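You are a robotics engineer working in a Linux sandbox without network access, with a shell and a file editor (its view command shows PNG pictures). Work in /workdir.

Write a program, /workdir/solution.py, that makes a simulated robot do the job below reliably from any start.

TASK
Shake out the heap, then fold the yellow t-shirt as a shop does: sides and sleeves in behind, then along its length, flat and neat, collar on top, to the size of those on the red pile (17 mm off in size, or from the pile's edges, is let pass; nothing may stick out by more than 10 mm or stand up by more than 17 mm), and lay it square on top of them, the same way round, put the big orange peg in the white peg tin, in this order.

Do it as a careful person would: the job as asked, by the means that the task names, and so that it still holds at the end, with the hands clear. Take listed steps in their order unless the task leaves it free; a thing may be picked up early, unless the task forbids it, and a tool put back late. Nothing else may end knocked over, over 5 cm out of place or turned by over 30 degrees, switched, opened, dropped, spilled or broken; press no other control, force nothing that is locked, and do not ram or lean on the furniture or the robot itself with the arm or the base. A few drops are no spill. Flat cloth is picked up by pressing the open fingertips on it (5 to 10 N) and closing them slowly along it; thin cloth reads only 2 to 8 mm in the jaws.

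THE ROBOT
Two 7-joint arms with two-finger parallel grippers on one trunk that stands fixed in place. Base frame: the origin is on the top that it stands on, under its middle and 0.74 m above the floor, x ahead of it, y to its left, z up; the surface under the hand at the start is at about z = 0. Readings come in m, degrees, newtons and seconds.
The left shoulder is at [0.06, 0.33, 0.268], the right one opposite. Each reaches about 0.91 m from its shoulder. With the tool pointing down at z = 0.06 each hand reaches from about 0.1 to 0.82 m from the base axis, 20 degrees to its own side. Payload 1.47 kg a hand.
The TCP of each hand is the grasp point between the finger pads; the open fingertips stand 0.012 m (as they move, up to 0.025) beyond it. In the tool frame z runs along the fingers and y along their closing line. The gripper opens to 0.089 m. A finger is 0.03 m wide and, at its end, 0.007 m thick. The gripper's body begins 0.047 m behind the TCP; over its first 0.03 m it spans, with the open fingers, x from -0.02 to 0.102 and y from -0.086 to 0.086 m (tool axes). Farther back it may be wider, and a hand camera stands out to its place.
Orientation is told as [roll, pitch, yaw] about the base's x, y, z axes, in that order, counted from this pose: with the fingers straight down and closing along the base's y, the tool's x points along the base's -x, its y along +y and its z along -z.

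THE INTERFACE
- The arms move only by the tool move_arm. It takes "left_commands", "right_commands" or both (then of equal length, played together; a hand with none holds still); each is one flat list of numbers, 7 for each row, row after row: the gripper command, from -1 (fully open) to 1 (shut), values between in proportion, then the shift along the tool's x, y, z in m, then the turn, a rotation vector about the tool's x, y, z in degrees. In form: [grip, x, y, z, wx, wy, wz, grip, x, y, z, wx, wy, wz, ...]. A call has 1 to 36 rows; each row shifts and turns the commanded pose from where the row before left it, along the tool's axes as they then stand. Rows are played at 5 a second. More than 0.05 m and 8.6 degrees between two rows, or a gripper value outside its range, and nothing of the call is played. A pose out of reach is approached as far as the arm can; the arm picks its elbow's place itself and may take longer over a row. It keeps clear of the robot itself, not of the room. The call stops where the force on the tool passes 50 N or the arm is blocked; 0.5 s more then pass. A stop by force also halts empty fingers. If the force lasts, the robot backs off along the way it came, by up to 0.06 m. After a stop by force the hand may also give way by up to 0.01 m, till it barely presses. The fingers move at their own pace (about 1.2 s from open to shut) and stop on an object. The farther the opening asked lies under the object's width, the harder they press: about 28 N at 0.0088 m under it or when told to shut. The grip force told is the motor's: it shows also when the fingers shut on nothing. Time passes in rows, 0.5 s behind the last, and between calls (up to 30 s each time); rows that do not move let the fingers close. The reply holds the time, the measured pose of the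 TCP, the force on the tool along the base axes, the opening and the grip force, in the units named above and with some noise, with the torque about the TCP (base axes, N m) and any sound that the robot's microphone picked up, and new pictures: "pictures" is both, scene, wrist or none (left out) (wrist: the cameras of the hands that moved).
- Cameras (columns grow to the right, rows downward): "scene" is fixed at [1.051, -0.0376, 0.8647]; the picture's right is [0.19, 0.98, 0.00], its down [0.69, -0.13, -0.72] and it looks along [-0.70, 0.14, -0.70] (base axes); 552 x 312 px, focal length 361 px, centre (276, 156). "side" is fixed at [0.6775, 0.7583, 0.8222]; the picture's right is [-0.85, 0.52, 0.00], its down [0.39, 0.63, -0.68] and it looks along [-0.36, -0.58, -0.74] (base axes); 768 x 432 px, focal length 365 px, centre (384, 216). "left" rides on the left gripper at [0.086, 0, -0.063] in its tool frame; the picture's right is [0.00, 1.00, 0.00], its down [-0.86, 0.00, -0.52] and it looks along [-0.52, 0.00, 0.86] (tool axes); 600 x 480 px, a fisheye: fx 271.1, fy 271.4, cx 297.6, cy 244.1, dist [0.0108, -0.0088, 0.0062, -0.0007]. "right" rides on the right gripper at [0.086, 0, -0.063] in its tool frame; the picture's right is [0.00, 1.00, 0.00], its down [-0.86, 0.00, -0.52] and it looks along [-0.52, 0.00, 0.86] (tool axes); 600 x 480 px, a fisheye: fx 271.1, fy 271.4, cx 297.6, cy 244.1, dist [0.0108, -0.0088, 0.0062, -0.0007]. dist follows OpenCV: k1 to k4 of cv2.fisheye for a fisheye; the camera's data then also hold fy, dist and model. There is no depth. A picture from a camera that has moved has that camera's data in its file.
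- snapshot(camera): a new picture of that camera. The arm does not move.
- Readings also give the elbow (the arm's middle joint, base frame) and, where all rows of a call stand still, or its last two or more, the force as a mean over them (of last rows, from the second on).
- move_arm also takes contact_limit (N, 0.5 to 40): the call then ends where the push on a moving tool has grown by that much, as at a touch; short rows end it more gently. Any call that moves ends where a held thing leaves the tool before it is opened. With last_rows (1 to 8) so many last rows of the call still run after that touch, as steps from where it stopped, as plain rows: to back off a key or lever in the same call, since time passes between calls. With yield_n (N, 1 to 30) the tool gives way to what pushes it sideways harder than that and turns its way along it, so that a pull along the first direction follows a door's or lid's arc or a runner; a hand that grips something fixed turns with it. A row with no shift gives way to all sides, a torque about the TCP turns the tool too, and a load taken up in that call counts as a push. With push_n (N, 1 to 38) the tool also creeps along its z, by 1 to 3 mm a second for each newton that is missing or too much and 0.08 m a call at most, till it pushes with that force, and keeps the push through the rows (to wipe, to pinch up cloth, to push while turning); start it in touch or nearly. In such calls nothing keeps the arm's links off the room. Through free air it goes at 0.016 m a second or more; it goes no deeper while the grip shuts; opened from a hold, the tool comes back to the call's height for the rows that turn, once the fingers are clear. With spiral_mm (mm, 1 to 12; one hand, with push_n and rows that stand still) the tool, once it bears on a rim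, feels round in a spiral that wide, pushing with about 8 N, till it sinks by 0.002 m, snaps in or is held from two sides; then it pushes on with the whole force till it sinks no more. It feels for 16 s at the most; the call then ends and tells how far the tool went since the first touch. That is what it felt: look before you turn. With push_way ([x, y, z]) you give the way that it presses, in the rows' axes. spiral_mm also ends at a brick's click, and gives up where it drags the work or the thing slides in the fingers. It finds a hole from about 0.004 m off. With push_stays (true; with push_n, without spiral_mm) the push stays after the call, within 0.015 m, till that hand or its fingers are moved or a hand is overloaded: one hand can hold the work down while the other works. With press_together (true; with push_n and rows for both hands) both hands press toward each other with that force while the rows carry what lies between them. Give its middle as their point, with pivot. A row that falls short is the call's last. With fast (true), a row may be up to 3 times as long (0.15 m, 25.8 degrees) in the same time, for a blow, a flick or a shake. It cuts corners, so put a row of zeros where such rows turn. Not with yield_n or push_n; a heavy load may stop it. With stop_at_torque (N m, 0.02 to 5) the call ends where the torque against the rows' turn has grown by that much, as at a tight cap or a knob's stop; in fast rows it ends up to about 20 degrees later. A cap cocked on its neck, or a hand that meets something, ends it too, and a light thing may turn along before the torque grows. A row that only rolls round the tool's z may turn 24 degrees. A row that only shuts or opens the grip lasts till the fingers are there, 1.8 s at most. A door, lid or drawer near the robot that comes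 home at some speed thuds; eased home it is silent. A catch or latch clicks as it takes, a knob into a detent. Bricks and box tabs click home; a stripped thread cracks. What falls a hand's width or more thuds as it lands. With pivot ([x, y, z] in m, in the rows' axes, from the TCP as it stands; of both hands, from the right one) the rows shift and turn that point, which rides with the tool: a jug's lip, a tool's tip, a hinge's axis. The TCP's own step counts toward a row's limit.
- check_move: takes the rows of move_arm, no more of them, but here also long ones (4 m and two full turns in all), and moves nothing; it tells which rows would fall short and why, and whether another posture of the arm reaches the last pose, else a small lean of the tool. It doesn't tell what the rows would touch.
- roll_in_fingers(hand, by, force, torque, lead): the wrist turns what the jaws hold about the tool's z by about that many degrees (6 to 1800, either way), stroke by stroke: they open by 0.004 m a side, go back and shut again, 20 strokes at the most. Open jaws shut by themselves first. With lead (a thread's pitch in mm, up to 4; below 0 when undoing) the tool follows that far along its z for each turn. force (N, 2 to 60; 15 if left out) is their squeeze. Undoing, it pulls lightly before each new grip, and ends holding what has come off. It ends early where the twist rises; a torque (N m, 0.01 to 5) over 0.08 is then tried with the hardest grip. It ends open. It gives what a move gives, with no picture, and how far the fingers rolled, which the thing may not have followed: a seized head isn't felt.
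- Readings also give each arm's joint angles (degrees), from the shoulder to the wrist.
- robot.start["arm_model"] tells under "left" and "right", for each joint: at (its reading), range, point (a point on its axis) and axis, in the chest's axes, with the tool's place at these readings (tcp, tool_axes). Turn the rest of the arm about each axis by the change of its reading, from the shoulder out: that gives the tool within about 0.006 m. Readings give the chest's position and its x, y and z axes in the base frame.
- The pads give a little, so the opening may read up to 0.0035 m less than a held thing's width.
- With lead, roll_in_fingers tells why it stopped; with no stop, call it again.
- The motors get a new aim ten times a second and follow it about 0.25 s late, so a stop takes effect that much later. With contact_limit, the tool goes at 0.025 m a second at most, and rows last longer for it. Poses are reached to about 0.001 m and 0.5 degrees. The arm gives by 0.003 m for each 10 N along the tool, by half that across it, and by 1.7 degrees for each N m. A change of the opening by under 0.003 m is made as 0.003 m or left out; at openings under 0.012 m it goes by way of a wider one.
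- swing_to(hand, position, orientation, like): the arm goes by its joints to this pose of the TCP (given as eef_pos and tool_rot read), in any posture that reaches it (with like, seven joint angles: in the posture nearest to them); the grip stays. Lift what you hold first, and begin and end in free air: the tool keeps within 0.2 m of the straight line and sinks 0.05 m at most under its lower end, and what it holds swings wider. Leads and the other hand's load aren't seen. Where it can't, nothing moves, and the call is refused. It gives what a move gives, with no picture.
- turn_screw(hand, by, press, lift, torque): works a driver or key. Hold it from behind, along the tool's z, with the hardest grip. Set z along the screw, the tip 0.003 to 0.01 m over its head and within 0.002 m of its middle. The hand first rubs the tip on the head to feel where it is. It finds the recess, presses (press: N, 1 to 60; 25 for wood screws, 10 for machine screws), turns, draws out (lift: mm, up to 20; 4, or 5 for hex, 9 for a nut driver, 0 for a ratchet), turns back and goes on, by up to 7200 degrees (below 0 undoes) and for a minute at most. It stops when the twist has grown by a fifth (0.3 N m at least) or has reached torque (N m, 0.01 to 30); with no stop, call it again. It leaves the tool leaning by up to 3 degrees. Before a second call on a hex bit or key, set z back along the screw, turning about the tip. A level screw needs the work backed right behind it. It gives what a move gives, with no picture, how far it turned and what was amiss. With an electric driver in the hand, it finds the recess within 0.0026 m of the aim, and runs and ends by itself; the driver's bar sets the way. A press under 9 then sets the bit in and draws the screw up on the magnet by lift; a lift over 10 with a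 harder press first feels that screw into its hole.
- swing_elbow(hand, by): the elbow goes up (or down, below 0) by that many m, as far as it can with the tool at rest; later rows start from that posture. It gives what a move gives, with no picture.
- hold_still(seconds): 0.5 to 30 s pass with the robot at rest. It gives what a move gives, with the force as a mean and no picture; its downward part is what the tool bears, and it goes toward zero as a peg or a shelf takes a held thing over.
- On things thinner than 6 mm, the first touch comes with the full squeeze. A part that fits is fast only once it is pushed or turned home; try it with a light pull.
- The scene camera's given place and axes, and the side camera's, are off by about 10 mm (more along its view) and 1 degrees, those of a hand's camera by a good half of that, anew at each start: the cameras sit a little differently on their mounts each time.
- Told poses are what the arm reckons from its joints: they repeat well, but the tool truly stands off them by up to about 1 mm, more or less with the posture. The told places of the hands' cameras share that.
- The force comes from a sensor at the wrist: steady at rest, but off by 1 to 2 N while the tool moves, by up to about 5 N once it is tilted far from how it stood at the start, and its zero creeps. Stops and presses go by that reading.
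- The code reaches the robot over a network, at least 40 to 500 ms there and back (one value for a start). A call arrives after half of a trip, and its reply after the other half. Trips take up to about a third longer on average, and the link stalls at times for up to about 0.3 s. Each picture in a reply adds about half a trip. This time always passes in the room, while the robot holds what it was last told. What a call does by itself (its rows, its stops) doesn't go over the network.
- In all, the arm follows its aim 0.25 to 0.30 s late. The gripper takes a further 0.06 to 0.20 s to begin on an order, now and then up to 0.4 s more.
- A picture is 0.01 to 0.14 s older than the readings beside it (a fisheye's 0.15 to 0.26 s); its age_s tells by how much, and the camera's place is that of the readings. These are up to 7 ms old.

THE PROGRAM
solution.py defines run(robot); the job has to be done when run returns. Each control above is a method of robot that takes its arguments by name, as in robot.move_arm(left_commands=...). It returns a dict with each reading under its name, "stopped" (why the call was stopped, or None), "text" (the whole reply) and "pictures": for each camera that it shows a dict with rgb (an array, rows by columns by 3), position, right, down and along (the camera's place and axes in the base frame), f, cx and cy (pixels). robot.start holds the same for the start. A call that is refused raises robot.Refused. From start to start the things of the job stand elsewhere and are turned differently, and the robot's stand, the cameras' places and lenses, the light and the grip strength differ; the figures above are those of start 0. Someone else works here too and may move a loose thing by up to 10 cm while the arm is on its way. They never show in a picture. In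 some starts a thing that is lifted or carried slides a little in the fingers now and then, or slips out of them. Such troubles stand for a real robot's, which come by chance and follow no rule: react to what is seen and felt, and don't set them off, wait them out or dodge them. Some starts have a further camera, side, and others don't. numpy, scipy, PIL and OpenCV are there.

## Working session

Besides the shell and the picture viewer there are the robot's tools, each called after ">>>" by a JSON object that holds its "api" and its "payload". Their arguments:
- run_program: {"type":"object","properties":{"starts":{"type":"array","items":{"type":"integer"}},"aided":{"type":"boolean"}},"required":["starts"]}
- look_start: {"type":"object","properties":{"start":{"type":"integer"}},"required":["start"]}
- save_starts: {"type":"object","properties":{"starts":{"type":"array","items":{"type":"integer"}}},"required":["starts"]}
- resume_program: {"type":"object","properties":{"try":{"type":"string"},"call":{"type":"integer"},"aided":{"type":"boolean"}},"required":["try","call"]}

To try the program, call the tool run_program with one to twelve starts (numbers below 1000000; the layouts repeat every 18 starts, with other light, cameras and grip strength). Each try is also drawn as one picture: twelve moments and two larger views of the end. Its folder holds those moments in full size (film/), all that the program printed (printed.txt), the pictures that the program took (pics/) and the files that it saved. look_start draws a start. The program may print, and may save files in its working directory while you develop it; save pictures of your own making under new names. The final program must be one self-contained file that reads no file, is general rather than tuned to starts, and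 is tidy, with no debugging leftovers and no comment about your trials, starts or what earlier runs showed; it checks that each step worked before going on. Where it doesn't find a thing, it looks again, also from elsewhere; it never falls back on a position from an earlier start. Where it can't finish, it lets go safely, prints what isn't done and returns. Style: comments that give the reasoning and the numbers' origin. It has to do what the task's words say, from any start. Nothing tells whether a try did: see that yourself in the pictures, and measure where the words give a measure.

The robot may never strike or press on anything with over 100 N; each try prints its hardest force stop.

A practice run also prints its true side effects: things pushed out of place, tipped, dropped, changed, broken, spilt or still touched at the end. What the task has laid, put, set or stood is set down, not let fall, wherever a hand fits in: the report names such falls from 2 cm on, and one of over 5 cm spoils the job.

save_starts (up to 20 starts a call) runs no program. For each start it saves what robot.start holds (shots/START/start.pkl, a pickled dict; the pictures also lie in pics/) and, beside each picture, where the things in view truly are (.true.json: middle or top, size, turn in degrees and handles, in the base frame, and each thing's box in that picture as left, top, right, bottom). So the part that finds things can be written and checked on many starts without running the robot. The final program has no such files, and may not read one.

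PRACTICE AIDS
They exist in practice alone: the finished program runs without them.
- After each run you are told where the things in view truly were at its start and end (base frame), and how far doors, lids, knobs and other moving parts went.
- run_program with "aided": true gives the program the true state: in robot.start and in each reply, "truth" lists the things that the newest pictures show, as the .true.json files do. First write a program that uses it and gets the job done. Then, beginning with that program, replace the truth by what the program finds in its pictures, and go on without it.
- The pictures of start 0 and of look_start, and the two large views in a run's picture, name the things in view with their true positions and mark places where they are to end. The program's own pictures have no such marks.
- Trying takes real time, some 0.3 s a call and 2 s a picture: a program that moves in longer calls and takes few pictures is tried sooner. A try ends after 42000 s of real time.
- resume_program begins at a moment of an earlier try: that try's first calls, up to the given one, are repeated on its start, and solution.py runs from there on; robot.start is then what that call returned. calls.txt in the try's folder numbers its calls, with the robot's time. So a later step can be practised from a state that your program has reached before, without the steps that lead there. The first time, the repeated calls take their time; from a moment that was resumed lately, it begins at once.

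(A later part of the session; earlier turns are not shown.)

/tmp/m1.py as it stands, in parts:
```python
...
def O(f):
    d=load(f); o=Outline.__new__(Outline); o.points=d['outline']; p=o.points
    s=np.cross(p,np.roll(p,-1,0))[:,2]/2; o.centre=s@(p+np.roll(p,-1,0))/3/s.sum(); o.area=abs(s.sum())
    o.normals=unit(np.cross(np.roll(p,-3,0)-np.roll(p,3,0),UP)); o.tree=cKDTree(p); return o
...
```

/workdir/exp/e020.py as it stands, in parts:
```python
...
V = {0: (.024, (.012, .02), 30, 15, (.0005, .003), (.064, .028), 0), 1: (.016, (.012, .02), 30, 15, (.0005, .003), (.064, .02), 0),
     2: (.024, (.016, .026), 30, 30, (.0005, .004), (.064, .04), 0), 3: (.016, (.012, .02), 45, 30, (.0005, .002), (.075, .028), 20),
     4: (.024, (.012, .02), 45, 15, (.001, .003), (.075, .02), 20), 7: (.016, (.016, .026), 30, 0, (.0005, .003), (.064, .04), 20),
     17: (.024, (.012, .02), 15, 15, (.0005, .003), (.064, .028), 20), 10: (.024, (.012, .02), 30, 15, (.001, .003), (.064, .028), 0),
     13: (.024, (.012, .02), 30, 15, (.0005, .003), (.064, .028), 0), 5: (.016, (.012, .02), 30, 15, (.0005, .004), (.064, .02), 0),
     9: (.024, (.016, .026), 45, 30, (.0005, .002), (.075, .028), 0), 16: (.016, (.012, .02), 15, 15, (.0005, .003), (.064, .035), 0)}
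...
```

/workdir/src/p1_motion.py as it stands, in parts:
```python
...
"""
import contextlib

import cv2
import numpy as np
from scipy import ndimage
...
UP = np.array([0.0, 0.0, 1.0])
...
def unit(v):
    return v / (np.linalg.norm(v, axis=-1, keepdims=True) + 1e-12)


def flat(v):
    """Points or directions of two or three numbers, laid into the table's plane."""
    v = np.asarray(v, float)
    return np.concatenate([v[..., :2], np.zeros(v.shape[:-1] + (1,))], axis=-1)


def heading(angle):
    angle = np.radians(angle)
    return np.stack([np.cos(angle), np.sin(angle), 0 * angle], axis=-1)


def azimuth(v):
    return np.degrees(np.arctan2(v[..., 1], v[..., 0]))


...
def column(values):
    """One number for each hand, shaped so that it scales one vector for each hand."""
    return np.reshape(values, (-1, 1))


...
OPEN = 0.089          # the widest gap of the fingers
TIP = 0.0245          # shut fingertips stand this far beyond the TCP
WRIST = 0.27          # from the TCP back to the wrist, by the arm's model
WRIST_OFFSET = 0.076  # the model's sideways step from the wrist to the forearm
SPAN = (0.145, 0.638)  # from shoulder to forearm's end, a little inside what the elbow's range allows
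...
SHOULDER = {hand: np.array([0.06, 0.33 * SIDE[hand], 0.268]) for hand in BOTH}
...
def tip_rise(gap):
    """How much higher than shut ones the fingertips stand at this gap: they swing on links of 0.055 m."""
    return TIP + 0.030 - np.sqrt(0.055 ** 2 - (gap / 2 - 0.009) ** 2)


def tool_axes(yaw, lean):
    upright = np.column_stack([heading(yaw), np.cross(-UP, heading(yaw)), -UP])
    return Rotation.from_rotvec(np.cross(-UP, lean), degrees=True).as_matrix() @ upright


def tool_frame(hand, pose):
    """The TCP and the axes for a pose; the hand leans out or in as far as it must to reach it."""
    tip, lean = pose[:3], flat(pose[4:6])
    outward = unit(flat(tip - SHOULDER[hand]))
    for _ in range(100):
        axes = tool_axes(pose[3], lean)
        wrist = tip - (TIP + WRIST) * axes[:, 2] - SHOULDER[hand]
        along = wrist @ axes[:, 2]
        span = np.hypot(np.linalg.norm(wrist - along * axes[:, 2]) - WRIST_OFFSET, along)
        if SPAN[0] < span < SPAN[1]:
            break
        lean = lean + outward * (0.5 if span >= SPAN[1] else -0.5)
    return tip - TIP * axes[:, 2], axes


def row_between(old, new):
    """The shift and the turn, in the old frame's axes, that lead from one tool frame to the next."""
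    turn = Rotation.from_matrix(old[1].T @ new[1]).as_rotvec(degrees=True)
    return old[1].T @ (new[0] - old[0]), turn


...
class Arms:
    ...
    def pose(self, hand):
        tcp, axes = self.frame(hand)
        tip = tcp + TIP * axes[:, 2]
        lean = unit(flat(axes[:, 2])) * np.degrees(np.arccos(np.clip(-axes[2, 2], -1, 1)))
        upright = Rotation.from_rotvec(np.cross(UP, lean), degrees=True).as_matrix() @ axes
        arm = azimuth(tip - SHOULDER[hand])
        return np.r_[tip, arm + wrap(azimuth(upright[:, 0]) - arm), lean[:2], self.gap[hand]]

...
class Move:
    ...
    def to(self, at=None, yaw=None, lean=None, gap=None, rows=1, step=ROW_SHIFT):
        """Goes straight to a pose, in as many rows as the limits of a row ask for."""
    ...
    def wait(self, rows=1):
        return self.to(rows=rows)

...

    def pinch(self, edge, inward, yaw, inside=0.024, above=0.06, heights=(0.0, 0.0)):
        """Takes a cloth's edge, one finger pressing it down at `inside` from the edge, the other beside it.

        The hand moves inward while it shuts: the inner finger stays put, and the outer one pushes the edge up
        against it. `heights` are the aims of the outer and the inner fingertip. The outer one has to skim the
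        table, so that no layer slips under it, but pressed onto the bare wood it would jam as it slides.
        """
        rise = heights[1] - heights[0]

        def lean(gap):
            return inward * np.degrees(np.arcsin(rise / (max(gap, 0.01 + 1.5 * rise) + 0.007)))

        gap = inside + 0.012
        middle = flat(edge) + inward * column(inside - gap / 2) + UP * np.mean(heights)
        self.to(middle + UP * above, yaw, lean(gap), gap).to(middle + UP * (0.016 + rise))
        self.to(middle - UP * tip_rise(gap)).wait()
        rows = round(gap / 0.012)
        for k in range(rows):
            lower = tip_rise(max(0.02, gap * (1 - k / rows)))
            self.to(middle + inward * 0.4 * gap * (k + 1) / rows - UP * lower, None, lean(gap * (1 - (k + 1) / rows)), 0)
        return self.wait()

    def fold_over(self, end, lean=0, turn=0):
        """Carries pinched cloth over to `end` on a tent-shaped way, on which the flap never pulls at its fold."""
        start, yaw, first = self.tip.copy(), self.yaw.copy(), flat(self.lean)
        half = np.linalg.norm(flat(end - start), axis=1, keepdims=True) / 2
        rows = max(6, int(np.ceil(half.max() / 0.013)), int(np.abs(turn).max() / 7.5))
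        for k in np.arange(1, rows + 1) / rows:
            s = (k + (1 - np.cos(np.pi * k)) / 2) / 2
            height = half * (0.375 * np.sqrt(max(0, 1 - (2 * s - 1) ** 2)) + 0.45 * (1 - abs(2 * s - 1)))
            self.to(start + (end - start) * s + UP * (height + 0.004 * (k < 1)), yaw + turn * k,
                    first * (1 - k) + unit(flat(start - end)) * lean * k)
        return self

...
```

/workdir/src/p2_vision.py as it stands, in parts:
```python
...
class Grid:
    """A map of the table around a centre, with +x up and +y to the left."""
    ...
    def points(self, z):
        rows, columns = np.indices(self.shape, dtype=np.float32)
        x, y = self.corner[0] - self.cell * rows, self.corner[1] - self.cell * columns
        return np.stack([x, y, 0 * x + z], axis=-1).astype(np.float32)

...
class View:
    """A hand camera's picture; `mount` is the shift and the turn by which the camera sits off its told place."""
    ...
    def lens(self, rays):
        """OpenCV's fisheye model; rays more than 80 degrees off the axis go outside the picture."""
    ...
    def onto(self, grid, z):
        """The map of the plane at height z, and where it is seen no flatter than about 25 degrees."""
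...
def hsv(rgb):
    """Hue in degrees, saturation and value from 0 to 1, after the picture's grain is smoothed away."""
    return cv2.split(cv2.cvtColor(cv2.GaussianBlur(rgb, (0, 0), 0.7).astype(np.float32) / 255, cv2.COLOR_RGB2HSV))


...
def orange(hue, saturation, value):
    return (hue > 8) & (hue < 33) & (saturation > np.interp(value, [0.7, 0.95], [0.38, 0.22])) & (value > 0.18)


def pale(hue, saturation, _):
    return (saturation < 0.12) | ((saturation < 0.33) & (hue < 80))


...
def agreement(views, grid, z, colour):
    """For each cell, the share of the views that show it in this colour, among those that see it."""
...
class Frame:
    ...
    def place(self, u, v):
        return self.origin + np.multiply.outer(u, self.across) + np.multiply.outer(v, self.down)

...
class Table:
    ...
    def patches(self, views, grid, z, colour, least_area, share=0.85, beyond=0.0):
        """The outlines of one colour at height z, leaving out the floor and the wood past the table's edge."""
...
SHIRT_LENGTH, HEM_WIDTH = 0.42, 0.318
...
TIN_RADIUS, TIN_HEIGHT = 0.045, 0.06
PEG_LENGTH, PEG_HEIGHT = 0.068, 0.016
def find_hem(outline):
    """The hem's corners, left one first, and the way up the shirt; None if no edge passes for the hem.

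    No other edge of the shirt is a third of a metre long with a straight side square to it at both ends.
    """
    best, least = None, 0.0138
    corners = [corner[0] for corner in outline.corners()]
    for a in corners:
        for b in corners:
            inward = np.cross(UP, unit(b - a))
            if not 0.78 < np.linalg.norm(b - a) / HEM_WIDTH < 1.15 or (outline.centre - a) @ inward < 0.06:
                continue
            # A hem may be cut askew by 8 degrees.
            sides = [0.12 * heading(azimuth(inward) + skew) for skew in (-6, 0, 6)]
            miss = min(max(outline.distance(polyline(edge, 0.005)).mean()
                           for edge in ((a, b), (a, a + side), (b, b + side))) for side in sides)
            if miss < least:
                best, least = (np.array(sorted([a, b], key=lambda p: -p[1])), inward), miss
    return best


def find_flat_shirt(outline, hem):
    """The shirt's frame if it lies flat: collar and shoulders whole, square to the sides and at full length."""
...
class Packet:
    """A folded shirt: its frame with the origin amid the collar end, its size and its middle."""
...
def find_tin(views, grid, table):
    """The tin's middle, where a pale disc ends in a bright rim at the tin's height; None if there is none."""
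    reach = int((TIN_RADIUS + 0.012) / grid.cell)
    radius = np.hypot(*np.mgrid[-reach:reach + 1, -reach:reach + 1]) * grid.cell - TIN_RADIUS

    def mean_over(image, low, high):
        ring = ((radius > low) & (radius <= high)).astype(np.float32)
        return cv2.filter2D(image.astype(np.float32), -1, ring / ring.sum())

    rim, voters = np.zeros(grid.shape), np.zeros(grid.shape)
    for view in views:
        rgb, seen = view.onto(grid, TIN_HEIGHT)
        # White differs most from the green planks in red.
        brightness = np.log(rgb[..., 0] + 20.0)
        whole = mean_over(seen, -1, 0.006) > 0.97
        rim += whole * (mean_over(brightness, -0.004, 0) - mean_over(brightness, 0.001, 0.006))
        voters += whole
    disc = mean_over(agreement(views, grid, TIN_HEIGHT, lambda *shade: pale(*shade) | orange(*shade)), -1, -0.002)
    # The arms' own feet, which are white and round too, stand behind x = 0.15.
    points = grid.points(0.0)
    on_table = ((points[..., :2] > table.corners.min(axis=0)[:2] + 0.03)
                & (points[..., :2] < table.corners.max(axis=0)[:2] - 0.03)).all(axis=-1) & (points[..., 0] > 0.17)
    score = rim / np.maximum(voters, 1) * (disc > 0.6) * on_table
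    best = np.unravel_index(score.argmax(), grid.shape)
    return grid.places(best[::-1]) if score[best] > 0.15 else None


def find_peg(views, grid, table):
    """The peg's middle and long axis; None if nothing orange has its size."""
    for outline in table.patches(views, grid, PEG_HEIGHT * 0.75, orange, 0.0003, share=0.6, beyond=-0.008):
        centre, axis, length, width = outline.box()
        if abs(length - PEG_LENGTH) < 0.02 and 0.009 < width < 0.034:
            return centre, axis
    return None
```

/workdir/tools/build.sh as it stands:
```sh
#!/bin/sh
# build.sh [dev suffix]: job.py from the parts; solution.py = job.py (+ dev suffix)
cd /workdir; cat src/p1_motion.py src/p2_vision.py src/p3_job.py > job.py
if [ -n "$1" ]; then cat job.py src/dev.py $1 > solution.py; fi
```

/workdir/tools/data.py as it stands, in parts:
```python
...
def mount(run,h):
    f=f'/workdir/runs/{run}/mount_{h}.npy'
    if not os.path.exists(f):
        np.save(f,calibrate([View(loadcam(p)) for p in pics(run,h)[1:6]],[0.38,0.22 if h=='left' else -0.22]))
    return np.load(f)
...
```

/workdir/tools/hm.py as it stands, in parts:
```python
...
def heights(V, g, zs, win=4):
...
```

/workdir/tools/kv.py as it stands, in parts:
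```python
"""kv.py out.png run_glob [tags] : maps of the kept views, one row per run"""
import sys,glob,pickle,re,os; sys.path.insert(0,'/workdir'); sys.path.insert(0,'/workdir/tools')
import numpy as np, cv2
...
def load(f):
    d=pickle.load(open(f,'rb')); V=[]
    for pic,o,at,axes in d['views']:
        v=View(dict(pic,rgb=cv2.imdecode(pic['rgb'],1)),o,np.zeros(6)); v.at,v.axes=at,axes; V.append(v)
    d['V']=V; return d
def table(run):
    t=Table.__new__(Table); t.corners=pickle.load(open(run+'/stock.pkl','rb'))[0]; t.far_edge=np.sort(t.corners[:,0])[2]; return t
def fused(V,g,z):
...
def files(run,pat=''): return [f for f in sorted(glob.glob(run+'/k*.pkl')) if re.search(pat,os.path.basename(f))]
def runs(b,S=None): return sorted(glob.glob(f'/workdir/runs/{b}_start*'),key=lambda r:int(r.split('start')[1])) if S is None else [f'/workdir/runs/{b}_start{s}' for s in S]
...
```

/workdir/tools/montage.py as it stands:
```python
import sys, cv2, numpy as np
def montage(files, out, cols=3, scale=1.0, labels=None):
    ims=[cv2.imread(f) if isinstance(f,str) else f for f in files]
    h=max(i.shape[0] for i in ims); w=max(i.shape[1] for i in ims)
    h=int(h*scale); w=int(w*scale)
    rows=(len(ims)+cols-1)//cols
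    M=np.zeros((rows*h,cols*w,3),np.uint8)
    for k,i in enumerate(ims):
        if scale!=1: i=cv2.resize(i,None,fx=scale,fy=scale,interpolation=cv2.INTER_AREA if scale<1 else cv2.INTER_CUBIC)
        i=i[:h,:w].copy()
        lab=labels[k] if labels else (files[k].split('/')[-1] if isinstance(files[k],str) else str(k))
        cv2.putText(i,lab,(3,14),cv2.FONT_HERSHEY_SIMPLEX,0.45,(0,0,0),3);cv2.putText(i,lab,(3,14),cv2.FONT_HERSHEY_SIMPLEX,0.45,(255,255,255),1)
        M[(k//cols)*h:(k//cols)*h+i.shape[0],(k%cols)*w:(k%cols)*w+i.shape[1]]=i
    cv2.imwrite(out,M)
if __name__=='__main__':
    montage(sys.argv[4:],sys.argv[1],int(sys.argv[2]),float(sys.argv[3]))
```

View /workdir/view/a.png

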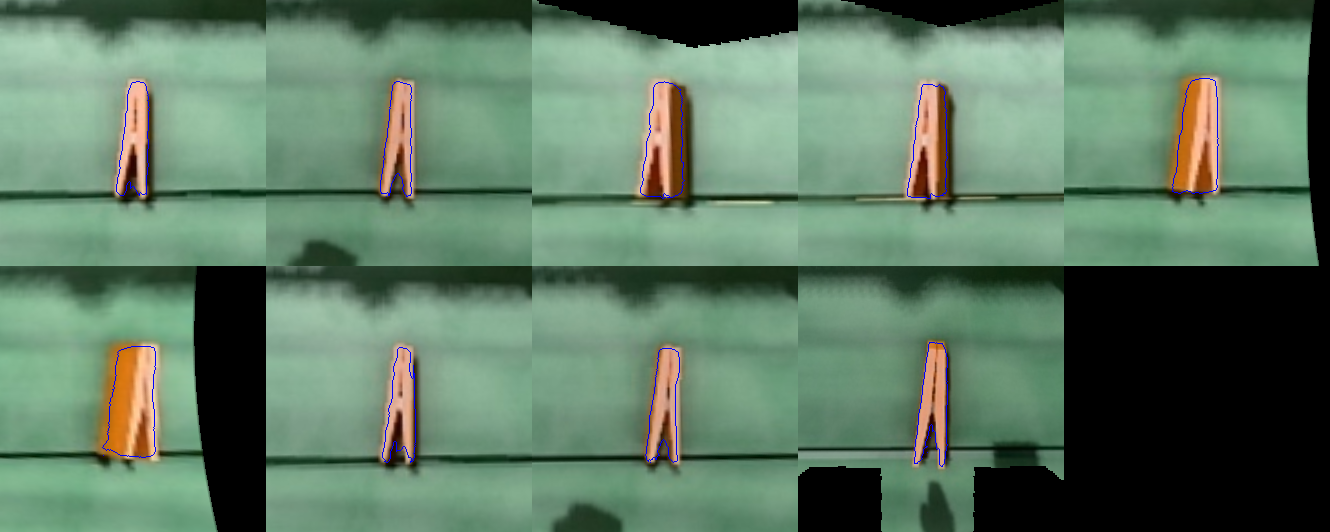

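```bash
cd /workdir; ls shots/12/pics shots/13/pics; python3 - <<'E'
import sys; sys.path.insert(0,'tools')
from montage import montage
import glob
F=[f for s in (12,13) for f in sorted(glob.glob(f'shots/{s}/pics/*.png')) if 'scene' not in f]
F+=sorted(glob.glob('runs/020_start13/pics/*left.png'))[:3]
print(F)
montage(F,'view/a.png',3,0.8)
E
```

```text
shots/12/pics:
000_left.json
000_left.png
000_left.true.json
000_right.json
000_right.png
000_right.true.json
000_scene.json
000_scene.png
000_scene.true.json
000_side.json
000_side.png
000_side.true.json

shots/13/pics:
000_left.json
000_left.png
000_left.true.json
000_right.json
000_right.png
000_right.true.json
000_scene.json
000_scene.png
000_scene.true.json
000_side.json
000_side.png
000_side.true.json
['shots/12/pics/000_left.png', 'shots/12/pics/000_right.png', 'shots/12/pics/000_side.png', 'shots/13/pics/000_left.png', 'shots/13/pics/000_right.png', 'shots/13/pics/000_side.png', 'runs/020_start13/pics/000_left.png', 'runs/020_start13/pics/004_left.png', 'runs/020_start13/pics/005_left.png']
```

View /workdir/view/a.png

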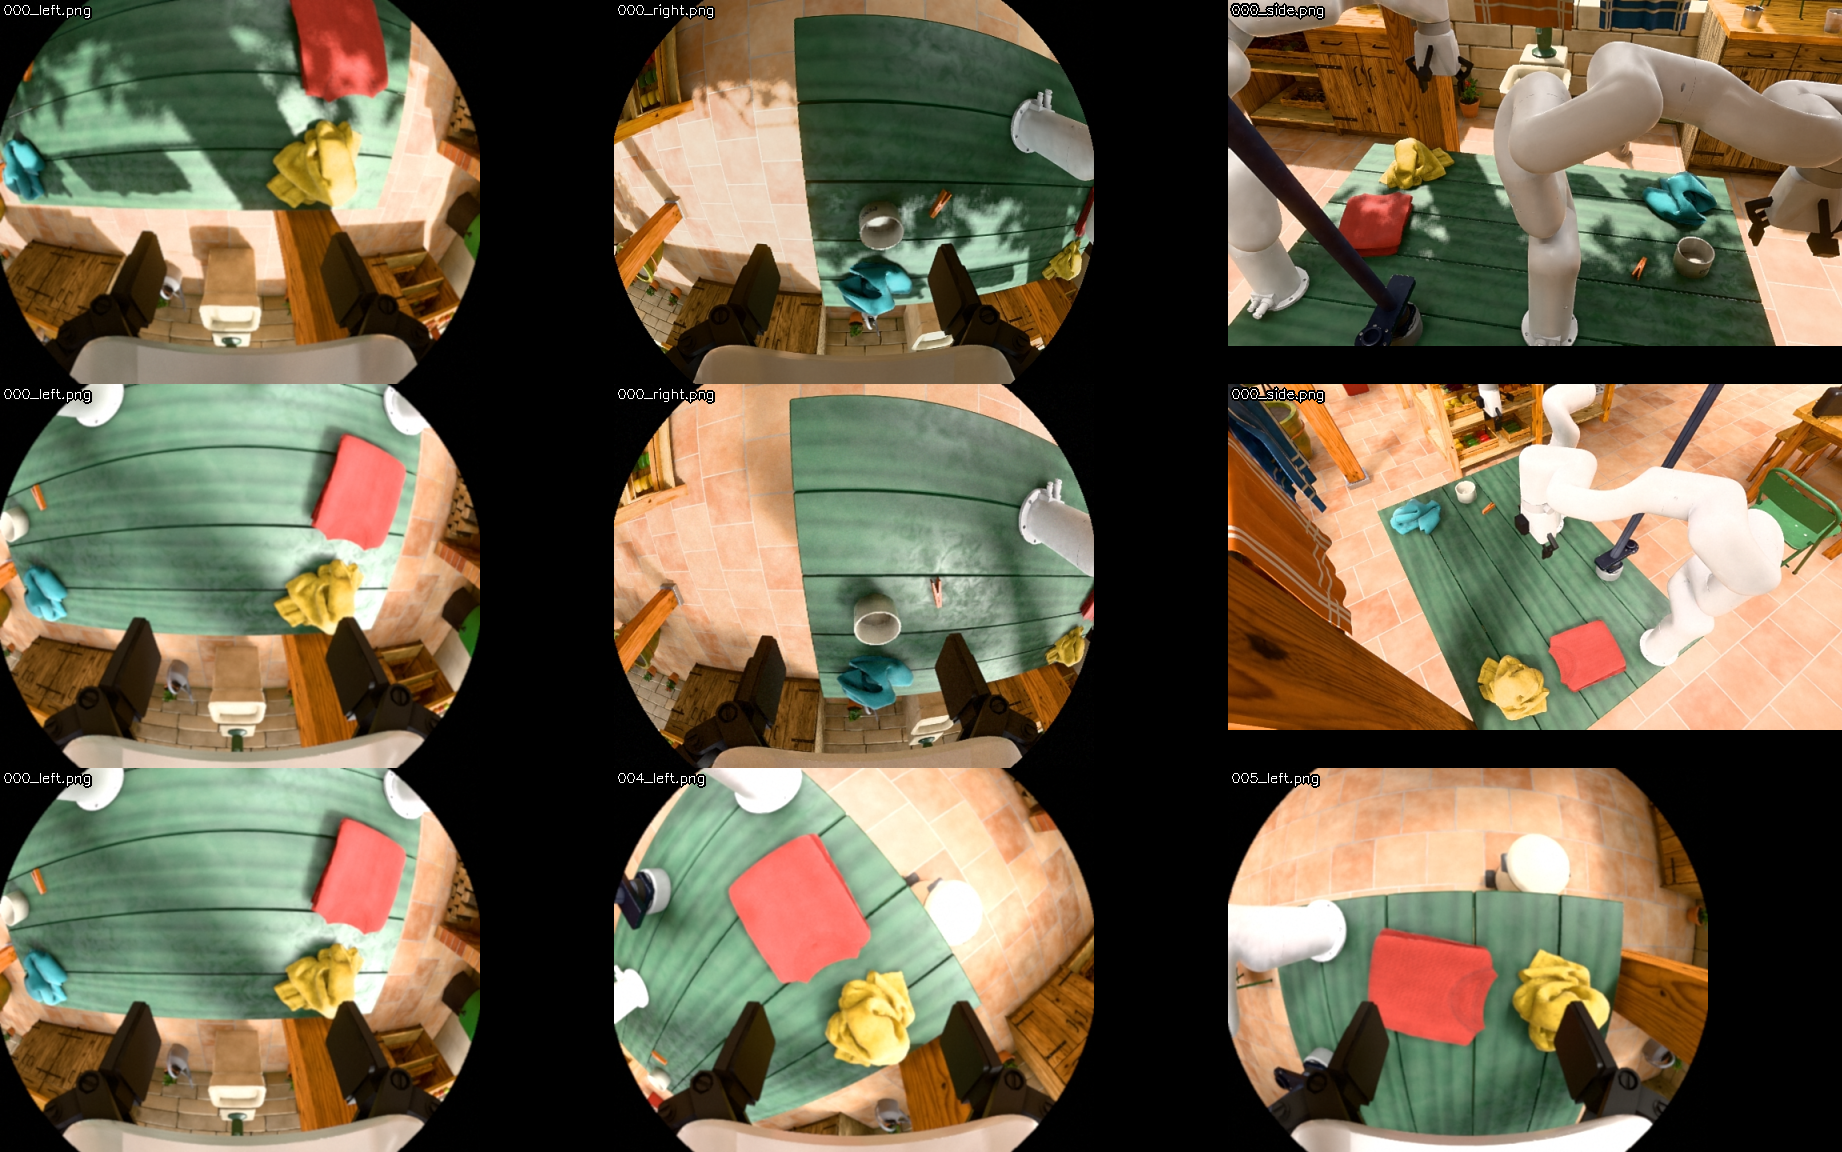

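```bash
cd /workdir; cp -r src old/src_020; python3 - <<'E'
import re
p='src/p1_motion.py'; s=open(p).read()
s=s.replace('''import contextlib

import cv2''','''import contextlib
import itertools

import cv2''')
old=s[s.index('def tool_frame(hand, pose):'):s.index('def row_between')]
new='''def span(hand, tip, lean):
    """How far the arm is stretched, from the shoulder to the forearm's end, when the fingertips are at `tip`."""
    fingers = tool_axes(0.0, lean)[:, 2]
    wrist = tip - (TIP + WRIST) * fingers - SHOULDER[hand]
    along = wrist @ fingers
    return np.hypot(np.linalg.norm(wrist - along * fingers) - WRIST_OFFSET, along)


def tool_frame(hand, pose):
    """The TCP and the axes for a pose; the hand leans out or in as far as it must to reach it."""
    tip, lean = pose[:3], flat(pose[4:6])
    outward = unit(flat(tip - SHOULDER[hand]))
    for _ in range(100):
        stretch = span(hand, tip, lean)
        if SPAN[0] < stretch < SPAN[1]:
            break
        lean = lean + outward * (0.5 if stretch >= SPAN[1] else -0.5)
    axes = tool_axes(pose[3], lean)
    return tip - TIP * axes[:, 2], axes


def stance(hand, edge, inward):
    """The line along which to pinch an edge, and the lean that it takes to reach it.

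    A lean along that line would lift one finger off the table, so the hand leans square to it, and the line
    is turned by up to 30 degrees if that helps. The pinch starts 3 and ends 7 degrees aslant by itself.
    """
    choices = itertools.product((0, -15, 15, -30, 30), range(-35, 36, 5))
    for skew, angle in sorted(choices, key=lambda choice: abs(choice[0]) / 2 + abs(choice[1])):
        line = heading(azimuth(inward) + skew)
        lean = angle * np.cross(UP, line)
        if all(SPAN[0] < span(hand, edge + line * inside, lean + line * aslant) < SPAN[1]
               for inside, aslant in ((0.006, 3), (0.02, 7))):
            return line, lean
    return inward, 0 * UP


'''
s=s.replace(old,new)
old=s[s.index('    def pinch(self'):s.index('    def fold_over')]
new='''    def pinch(self, edge, inward, yaw, sideways, inside=0.024, above=0.06, heights=(0.0, 0.0)):
        """Takes a cloth's edge, one finger pressing it down at `inside` from the edge, the other beside it.

        The hand moves inward while it shuts: the inner finger stays put, and the outer one pushes the edge up
        against it. `heights` are the aims of the outer and the inner fingertip. The outer one has to skim the
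        table, so that no layer slips under it, but pressed onto the bare wood it would jam as it slides.
        """
        rise = heights[1] - heights[0]
        tilt = column(np.radians(np.linalg.norm(sideways, axis=-1)))

        def lean(gap):
            return sideways + inward * np.degrees(np.arcsin(rise / (max(gap, 0.01 + 1.5 * rise) + 0.007)))

        def lower(gap):
            return (UP * np.cos(tilt) - unit(sideways) * np.sin(tilt)) * tip_rise(max(0.02, gap))

        gap = inside + 0.012
        middle = edge + inward * (inside - gap / 2) + UP * (np.mean(heights) + TIP_HALF_WIDTH * np.sin(tilt))
        self.to(middle + UP * above, yaw, lean(gap), gap).to(middle + UP * (0.016 + rise))
        self.to(middle - lower(gap)).wait()
        rows = round(gap / 0.012)
        for done in np.arange(1, rows + 1) / rows:
            self.to(middle + inward * 0.4 * gap * done - lower(gap * (1 - done + 1 / rows)), None, lean(gap * (1 - done)), 0)
        return self.wait()

'''
s=s.replace(old,new)
s=s.replace('''TIP = 0.0245 ''','''TIP_HALF_WIDTH = 0.006  # the fingers taper from 0.03 m to this at their ends
TIP = 0.0245 ''')
open(p,'w').write(s)

p='src/p2_vision.py'; s=open(p).read()
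s=s.replace('''            if not 0.78 < np.linalg.norm(b - a) / HEM_WIDTH < 1.15 or (outline.centre - a) @ inward < 0.06:
                continue
''','''            if (not 0.78 < np.linalg.norm(b - a) / HEM_WIDTH < 1.15 or (outline.centre - a) @ inward < 0.06
                    or abs(inward[0]) < 0.88):
                continue
''')
s=s.replace('''    No other edge of the shirt is a third of a metre long with a straight side square to it at both ends.
''','''    No other edge of the shirt is a third of a metre long with a straight side square to it at both ends. The
    shirt is always laid across the lane, so only edges within 28 degrees of that count.
''')
s=s.replace('''def pale(hue, saturation, _):
    return (saturation < 0.12) | ((saturation < 0.33) & (hue < 80))
''','''def inside_of_tin(hue, saturation, _):
    """White, grey in its own shade, and brown to orange once the peg is in it."""
    return (saturation < 0.12) | ((saturation < 0.33) & (hue < 80)) | (hue < 36)
''')
s=s.replace('''agreement(views, grid, TIN_HEIGHT, lambda *shade: pale(*shade) | orange(*shade))''','''agreement(views, grid, TIN_HEIGHT, inside_of_tin)''')
s=s.replace('''        if abs(length - PEG_LENGTH) < 0.02 and 0.009 < width < 0.034:''','''        if abs(length - PEG_LENGTH) < 0.02 and 0.009 < width < 0.034 and centre[0] > 0.03:''')
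s=s.replace('''    """The peg's middle and long axis; None if nothing orange has its size."""''','''    """The peg's middle and long axis; None if nothing orange has its size. The floor behind the robot is orange too."""''')
open(p,'w').write(s)
E
sh tools/build.sh; cat > /tmp/m3.py <<'E'
import sys; sys.path.insert(0,'/workdir/tools')
from kv import *
import json
for s in (0,2,3,4,7,10,13,16,17):
    r=runs('020',[s])[0]; corners,mount,lane=pickle.load(open(r+'/stock.pkl','rb')); V=[]
    for f in sorted(glob.glob(r+'/pics/*right.png'))[-2:]:
        d=json.load(open(f[:-3]+'json')); 
        if s==0 and not V: print(d)
        d['rgb']=cv2.imread(f)[...,::-1].copy(); V.append(View(d,0.089,mount['right']))
    g=Grid(V[0].at+[0,0.12,0],0.25,0.0015); t=find_tin(V,g,table(r)); print(s,t, [ (o.centre,o.area) for o in table(r).patches(V,g,PEG_HEIGHT,orange,0.0002,share=.4) if t is not None and np.linalg.norm(o.centre-t)<.06])
E
python3 /tmp/m3.py
```

```text
{'position': [0.3761, -0.4302, 0.374], 'right': [-1.0, -0.0009, 0.003], 'down': [-0.0004, 0.9879, 0.155], 'along': [-0.0032, 0.1549, -0.9879], 'f': 271.1, 'cx': 297.6, 'cy': 244.1, 'fy': 271.4, 'dist': [0.0108, -0.0088, 0.0062, -0.0007], 'model': 'fisheye', 'age_s': 0.231}
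0 [ 0.376 -0.404  0.   ] [(array([ 0.388, -0.405,  0.   ]), np.float64(0.0049103027285688355))]
2 [ 0.323 -0.349  0.   ] [(array([ 0.332, -0.351,  0.   ]), np.float64(0.003846305665243452))]
3 [ 0.401 -0.333  0.   ] [(array([ 0.408, -0.338,  0.   ]), np.float64(0.0031421175230520945))]
4 [ 0.42  -0.354  0.   ] [(array([ 0.42 , -0.356,  0.   ]), np.float64(0.0011897365142179844))]
7 [ 0.337 -0.358  0.   ] [(array([ 0.347, -0.36 ,  0.   ]), np.float64(0.003606207034876477))]
10 [ 0.266 -0.275  0.   ] [(array([ 0.282, -0.279,  0.   ]), np.float64(0.003548449813823719))]
13 [ 0.296 -0.684  0.   ] [(array([ 0.307, -0.686,  0.   ]), np.float64(0.0030968302477756143))]
16 [ 0.437 -0.628  0.   ] [(array([ 0.439, -0.63 ,  0.   ]), np.float64(0.0009962247729948248))]
17 [ 0.319 -0.302  0.   ] [(array([ 0.33 , -0.304,  0.   ]), np.float64(0.002667167006299896))]
```

```bash
cd /workdir; cat > /tmp/m3.py <<'E'
import sys; sys.path.insert(0,'/workdir/tools')
from kv import *
import json
ims=[]
for s in (0,2,3,4,7,10,13,16,17):
    r=runs('020',[s])[0]; corners,mount,lane=pickle.load(open(r+'/stock.pkl','rb')); V=[]
    for f in sorted(glob.glob(r+'/pics/*right.png'))[-4:]:
        d=json.load(open(f[:-3]+'json')); d['rgb']=cv2.imread(f)[...,::-1].copy(); V.append(View(d,0.089,mount['right']))
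    g=Grid(V[2].at+[0,0.12,0],0.25,0.0015); t=find_tin(V[2:],g,table(r)); g=Grid(t,0.05,0.0005); o=[]
    for v in (V[1],V[2],V[3]):
        rgb,_=v.onto(g,0.016); h,sa,va=hsv(rgb); m=np.linalg.norm(g.points(0)-t,axis=-1)<0.034
        o.append(np.percentile(sa[m],[20,50,85]).round(2)); ims.append(rgb[...,::-1].copy())
    print(s,*o)
montage(ims,'/workdir/view/a.png',9,1.0,['']*len(ims))
E
python3 /tmp/m3.py
```

```text
0 [0.15 0.17 0.44] [0.21 0.43 0.83] [0.19 0.44 0.83]
2 [0.29 0.31 0.35] [0.37 0.55 0.83] [0.38 0.64 0.9 ]
3 [0.28 0.3  0.34] [0.39 0.58 0.82] [0.37 0.55 0.86]
4 [0.24 0.26 0.32] [0.38 0.55 0.83] [0.4  0.55 0.88]
7 [0.23 0.29 0.38] [0.34 0.62 0.84] [0.28 0.66 0.86]
10 [0.09 0.09 0.29] [0.1  0.48 0.76] [0.11 0.51 0.75]
13 [0.13 0.19 0.27] [0.23 0.5  0.75] [0.21 0.51 0.76]
16 [0.25 0.37 0.48] [0.51 0.76 0.94] [0.51 0.82 0.94]
17 [0.08 0.12 0.27] [0.12 0.49 0.75] [0.12 0.56 0.8 ]
```

View /workdir/view/a.png

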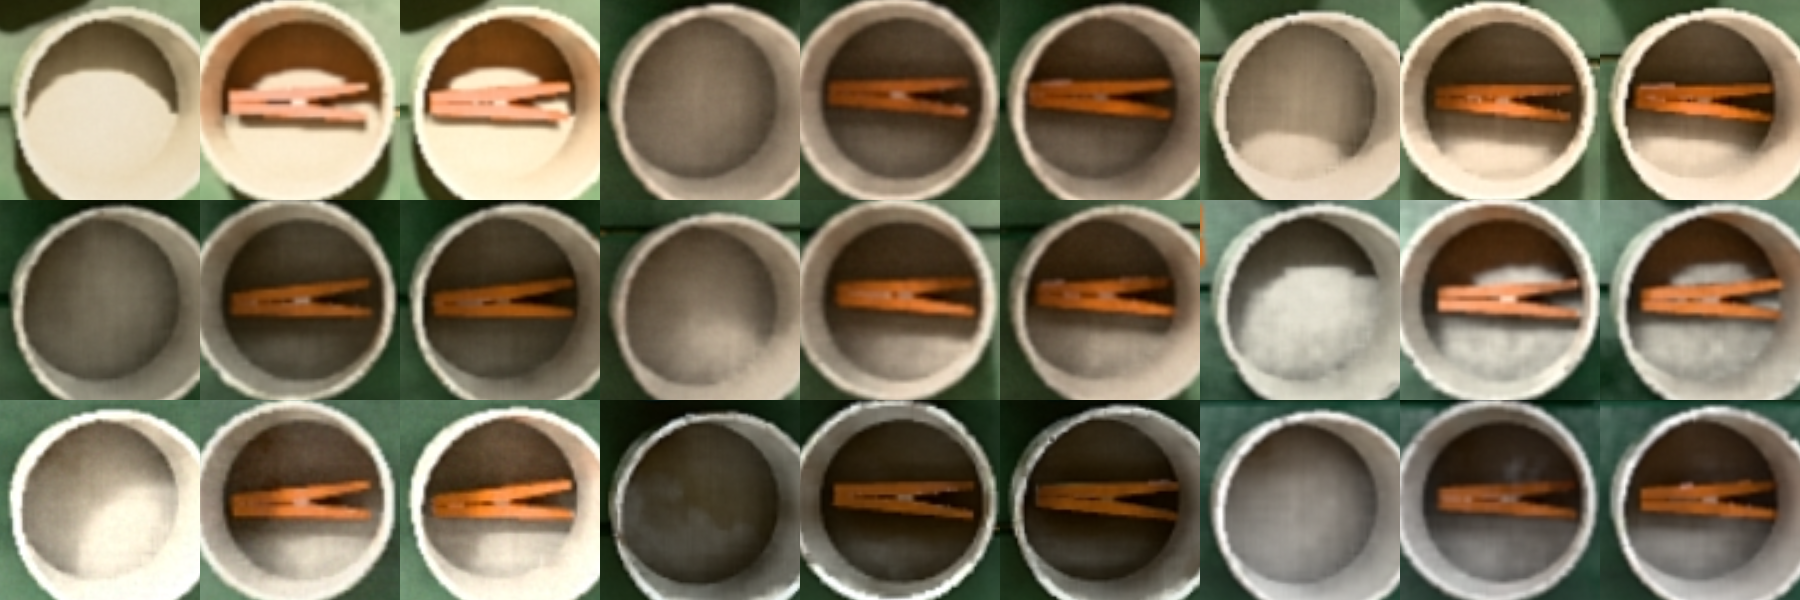

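```bash
cd /workdir/tools; cat > /tmp/m4.py <<'E'
import sys; sys.path.insert(0,'/workdir/tools')
from m1 import *
ims=[];L=[]
def crop(d,fr,z):
    out=[]
    for v in d['V']:
        uu,vv=np.meshgrid(np.arange(-.08,.08,.001),np.arange(-.01,.09,.001)); P=fr.place(uu,vv)+UP*z
        px=v.lens((P-v.at)@v.axes); out.append(cv2.remap(v.picture['rgb'],px,None,cv2.INTER_CUBIC)[...,::-1])
    return np.vstack(out)
for r in runs('020'):
    F=files(r,'spread'); print(r[-7:],[np.round(np.ptp(load(f)['outline'],axis=0)[:2],2).tolist() for f in F])
    for f in files(r,'free_sleeves')[-1:]:
        o=O(f); hem=find_hem(o); sh=hem and find_flat_shirt(o,hem)
        if sh: ims.append(crop(load(f),sh,.004)); L.append(r[-2:]+' flat')
for r in runs('020'):
    for f in files(r,'fold_length')+files(r,r'\d_stack'):
        d=load(f); p=Packet(O(f),heading(180)); ims.append(crop(d,p.frame,d['z'])); L.append(r[-2:]+f[-9:-4])
montage(ims,'/workdir/view/a.png',8,1.4,L)
E
python3 /tmp/m4.py
```

```text
_start0 [[0.21, 0.2], [0.18, 0.42], [0.3, 0.47], [0.45, 0.41]]
_start1 [[0.2, 0.21], [0.19, 0.44], [0.32, 0.48], [0.44, 0.41]]
_start2 [[0.2, 0.23], [0.2, 0.43], [0.31, 0.46], [0.44, 0.39]]
_start3 [[0.2, 0.22], [0.19, 0.46], [0.31, 0.48], [0.44, 0.4]]
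_start4 [[0.19, 0.24], [0.21, 0.45], [0.34, 0.49], [0.33, 0.47], [0.44, 0.38]]
_start5 [[0.21, 0.2], [0.25, 0.45], [0.34, 0.49], [0.34, 0.48], [0.43, 0.37]]
_start7 [[0.2, 0.22], [0.2, 0.43], [0.3, 0.48], [0.44, 0.4]]
_start9 [[0.21, 0.22], [0.18, 0.44], [0.31, 0.48], [0.44, 0.39]]
start10 [[0.22, 0.2], [0.2, 0.45], [0.32, 0.49], [0.46, 0.4]]
start13 [[0.2, 0.24], [0.18, 0.46], [0.35, 0.47], [0.35, 0.49], [0.44, 0.39]]
start16 [[0.2, 0.24], [0.24, 0.46], [0.34, 0.49], [0.34, 0.49], [0.34, 0.47], [0.45, 0.4]]
start17 [[0.21, 0.2], [0.21, 0.44], [0.31, 0.47], [0.44, 0.4]]
```

View /workdir/view/a.png

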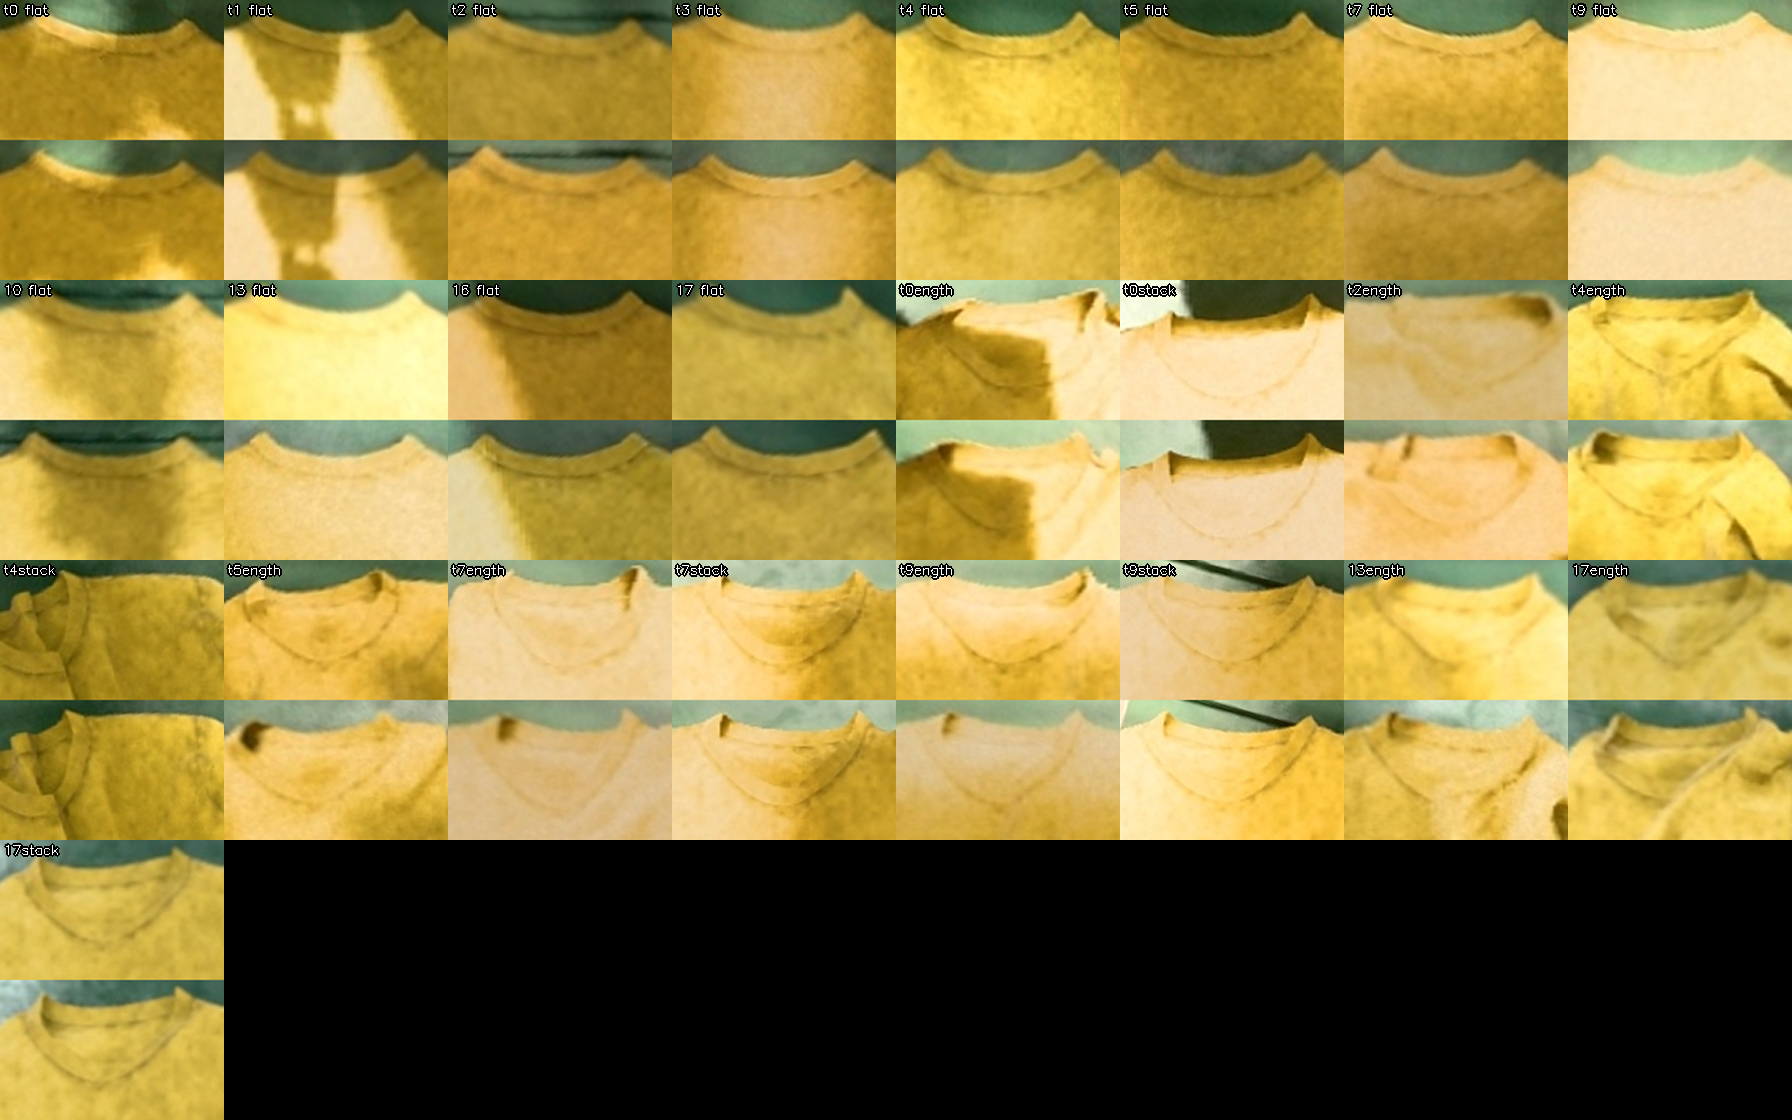

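```bash
cd /workdir/tools; cat > /tmp/m5.py <<'E'
import sys; sys.path.insert(0,'/workdir/tools')
from m1 import *
import itertools,time
def neckline(views, shirt, z):
    u,v=np.meshgrid(np.arange(-.08,.08,.001),np.arange(0,.1,.001))
    scores=[]
    for view in views:
        px=view.lens((shirt.place(u,v)+UP*z-view.at)@view.axes)
        light=np.log(cv2.remap(view.picture['rgb'],px,None,cv2.INTER_CUBIC).sum(-1,dtype=np.float32)+30)
        light=cv2.GaussianBlur(light,(0,0),1)
        lines=[]
        t=np.linspace(-.8,.8,60)
        for depth,shift,power in itertools.product(np.arange(.06,.078,.002),np.arange(-.008,.009,.002),(1.5,2,2.5)):
            arc=np.column_stack([depth-(depth-.012)*np.abs(t)**power, shift+.06*t+.08])/.001
            n=unit(np.gradient(arc,axis=0))[:,::-1]*[1,-1]
            a,b,c=(ndimage.map_coordinates(light,(arc+k*n).T,order=1) for k in (-3,0,3))
            val=np.minimum(a,c)-b
            lines.append(np.mean(val>0))
        scores.append(max(lines))
    return np.round(scores,2)
N=[];P=[]
for b in ('020','018','017','016','014','013'):
  for r in runs(b):
    for f in files(r,'free_sleeves')+files(r,'spread')[-1:]:
        try:
            o=O(f); hem=find_hem(o); sh=hem and find_flat_shirt(o,hem)
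        except Exception: continue
        if sh: N.append(neckline(load(f)['V'],sh,.004))
    if b=='020':
      for f in files(r,'fold_length')+files(r,r'\d_stack'):
        d=load(f); p=Packet(O(f),heading(180)); print(f[-30:],neckline(d['V'],p.frame,d['z']))
N=np.array([n for n in N if len(n)==2]); print(len(N),np.sort(N.mean(1))[::-1][:12],np.median(N),np.sort(N.max(1))[::-1][:12])
E
time python3 /tmp/m5.py
```

```text
020_start0/k11_fold_length.pkl [0.62 0.82]
/runs/020_start0/k18_stack.pkl [0.57 0.62]
020_start2/k11_fold_length.pkl [0.47 0.68]
020_start4/k12_fold_length.pkl [0.65 0.48]
/runs/020_start4/k19_stack.pkl [0.38 0.35]
020_start5/k12_fold_length.pkl [0.75 0.67]
020_start7/k11_fold_length.pkl [0.62 0.72]
/runs/020_start7/k18_stack.pkl [0.73 0.83]
020_start9/k11_fold_length.pkl [0.65 0.73]
/runs/020_start9/k14_stack.pkl [0.82 0.75]
20_start13/k12_fold_length.pkl [0.67 0.55]
20_start17/k11_fold_length.pkl [0.72 0.62]
runs/020_start17/k17_stack.pkl [0.85 0.85]
67 [0.55  0.54  0.525 0.525 0.525 0.525 0.525 0.52  0.52  0.515 0.515 0.51 ] 0.45 [0.6  0.6  0.58 0.57 0.57 0.57 0.57 0.55 0.55 0.53 0.53 0.53]
real	0m5.140s
user	0m5.068s
sys	0m0.164s
```

```bash
cd /workdir/tools; cat > /tmp/m5.py <<'E'
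import sys; sys.path.insert(0,'/workdir/tools')
from m1 import *
import itertools,time
def neckline(views, shirt, z, sig, k, clip):
    u,v=np.meshgrid(np.arange(-.08,.08,.001),np.arange(0,.1,.001))
    scores=[]
    for view in views:
        px=view.lens((shirt.place(u,v)+UP*z-view.at)@view.axes)
        light=np.log(cv2.remap(view.picture['rgb'],px,None,cv2.INTER_CUBIC).sum(-1,dtype=np.float32)+30)
        light=cv2.GaussianBlur(light,(0,0),sig)
        t=np.linspace(-.85,.85,60); A=[]
        for depth,shift,power in itertools.product(np.arange(.06,.078,.0015),np.arange(-.008,.009,.002),(1.5,2,2.5)):
            A.append(np.column_stack([depth-(depth-.012)*np.abs(t)**power, shift+.06*t+.08])/.001)
        A=np.array(A); n=unit(np.gradient(A,axis=1))[...,::-1]*[1,-1]
        a,b,c=(ndimage.map_coordinates(light,(A+j*n).T,order=1) for j in (-k,0,k))
        val=(a+c)/2-b; s=np.median(np.abs(val)); scores.append(np.clip(val/s,-clip,clip).mean(0).max())
    return np.round(scores,2)
N=[];P=[]
for b in ('020','018','017','016','014','013'):
  for r in runs(b):
    for f in files(r,'free_sleeves')+files(r,'spread')[-1:]:
        try:
            o=O(f); hem=find_hem(o); sh=hem and find_flat_shirt(o,hem)
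        except Exception: continue
        if sh and len(load(f)['V'])==2: N.append((load(f)['V'],sh,.004))
    if b=='020':
      for f in files(r,'fold_length')+files(r,r'\d_stack'):
        d=load(f); p=Packet(O(f),heading(180)); P.append((d['V'],p.frame,d['z']))
for par in itertools.product((.7,1.2),(2.5,4),(3,6)):
    n=np.array([neckline(*x,*par).mean() for x in N]); p=np.array([neckline(*x,*par).mean() for x in P])
    print(par,'neg',np.sort(n)[::-1][:4],np.median(n).round(2),'pos',p.round(2))
E
time python3 /tmp/m5.py
```

```text
(0.7, 2.5, 3) neg [1.415 1.375 1.215 1.115] 0.86 pos [1.83 1.43 1.34 1.29 0.72 1.72 1.94 1.86 1.92 2.12 1.38 1.86 2.15]
(0.7, 2.5, 6) neg [2.045 1.805 1.78  1.55 ] 0.96 pos [2.81 2.2  1.58 2.34 0.84 2.61 2.31 2.44 2.55 3.23 2.26 2.68 3.26]
(0.7, 4, 3) neg [1.41 1.34 1.28 1.24] 0.86 pos [1.83 1.48 1.41 1.54 0.68 1.65 1.95 1.99 2.   2.05 1.56 1.89 2.31]
(0.7, 4, 6) neg [2.08  1.92  1.755 1.645] 0.92 pos [2.47 2.13 1.6  2.42 0.92 2.41 2.21 2.45 2.54 2.94 2.3  2.56 3.14]
(1.2, 2.5, 3) neg [1.475 1.405 1.245 1.24 ] 0.92 pos [1.84 1.49 1.44 1.46 0.77 1.74 2.01 1.92 2.02 2.14 1.51 1.92 2.26]
(1.2, 2.5, 6) neg [2.14  1.905 1.85  1.655] 0.99 pos [2.72 2.24 1.67 2.51 0.88 2.65 2.34 2.51 2.65 3.2  2.35 2.68 3.29]
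(1.2, 4, 3) neg [1.42  1.41  1.35  1.305] 0.88 pos [1.86 1.5  1.47 1.66 0.71 1.7  1.98 2.07 2.05 2.06 1.64 1.94 2.38]
(1.2, 4, 6) neg [2.12 2.02 1.79 1.71] 0.96 pos [2.42 2.15 1.66 2.49 1.04 2.47 2.2  2.47 2.56 2.9  2.34 2.54 3.18]
real	0m13.087s
user	0m13.020s
sys	0m0.260s
```

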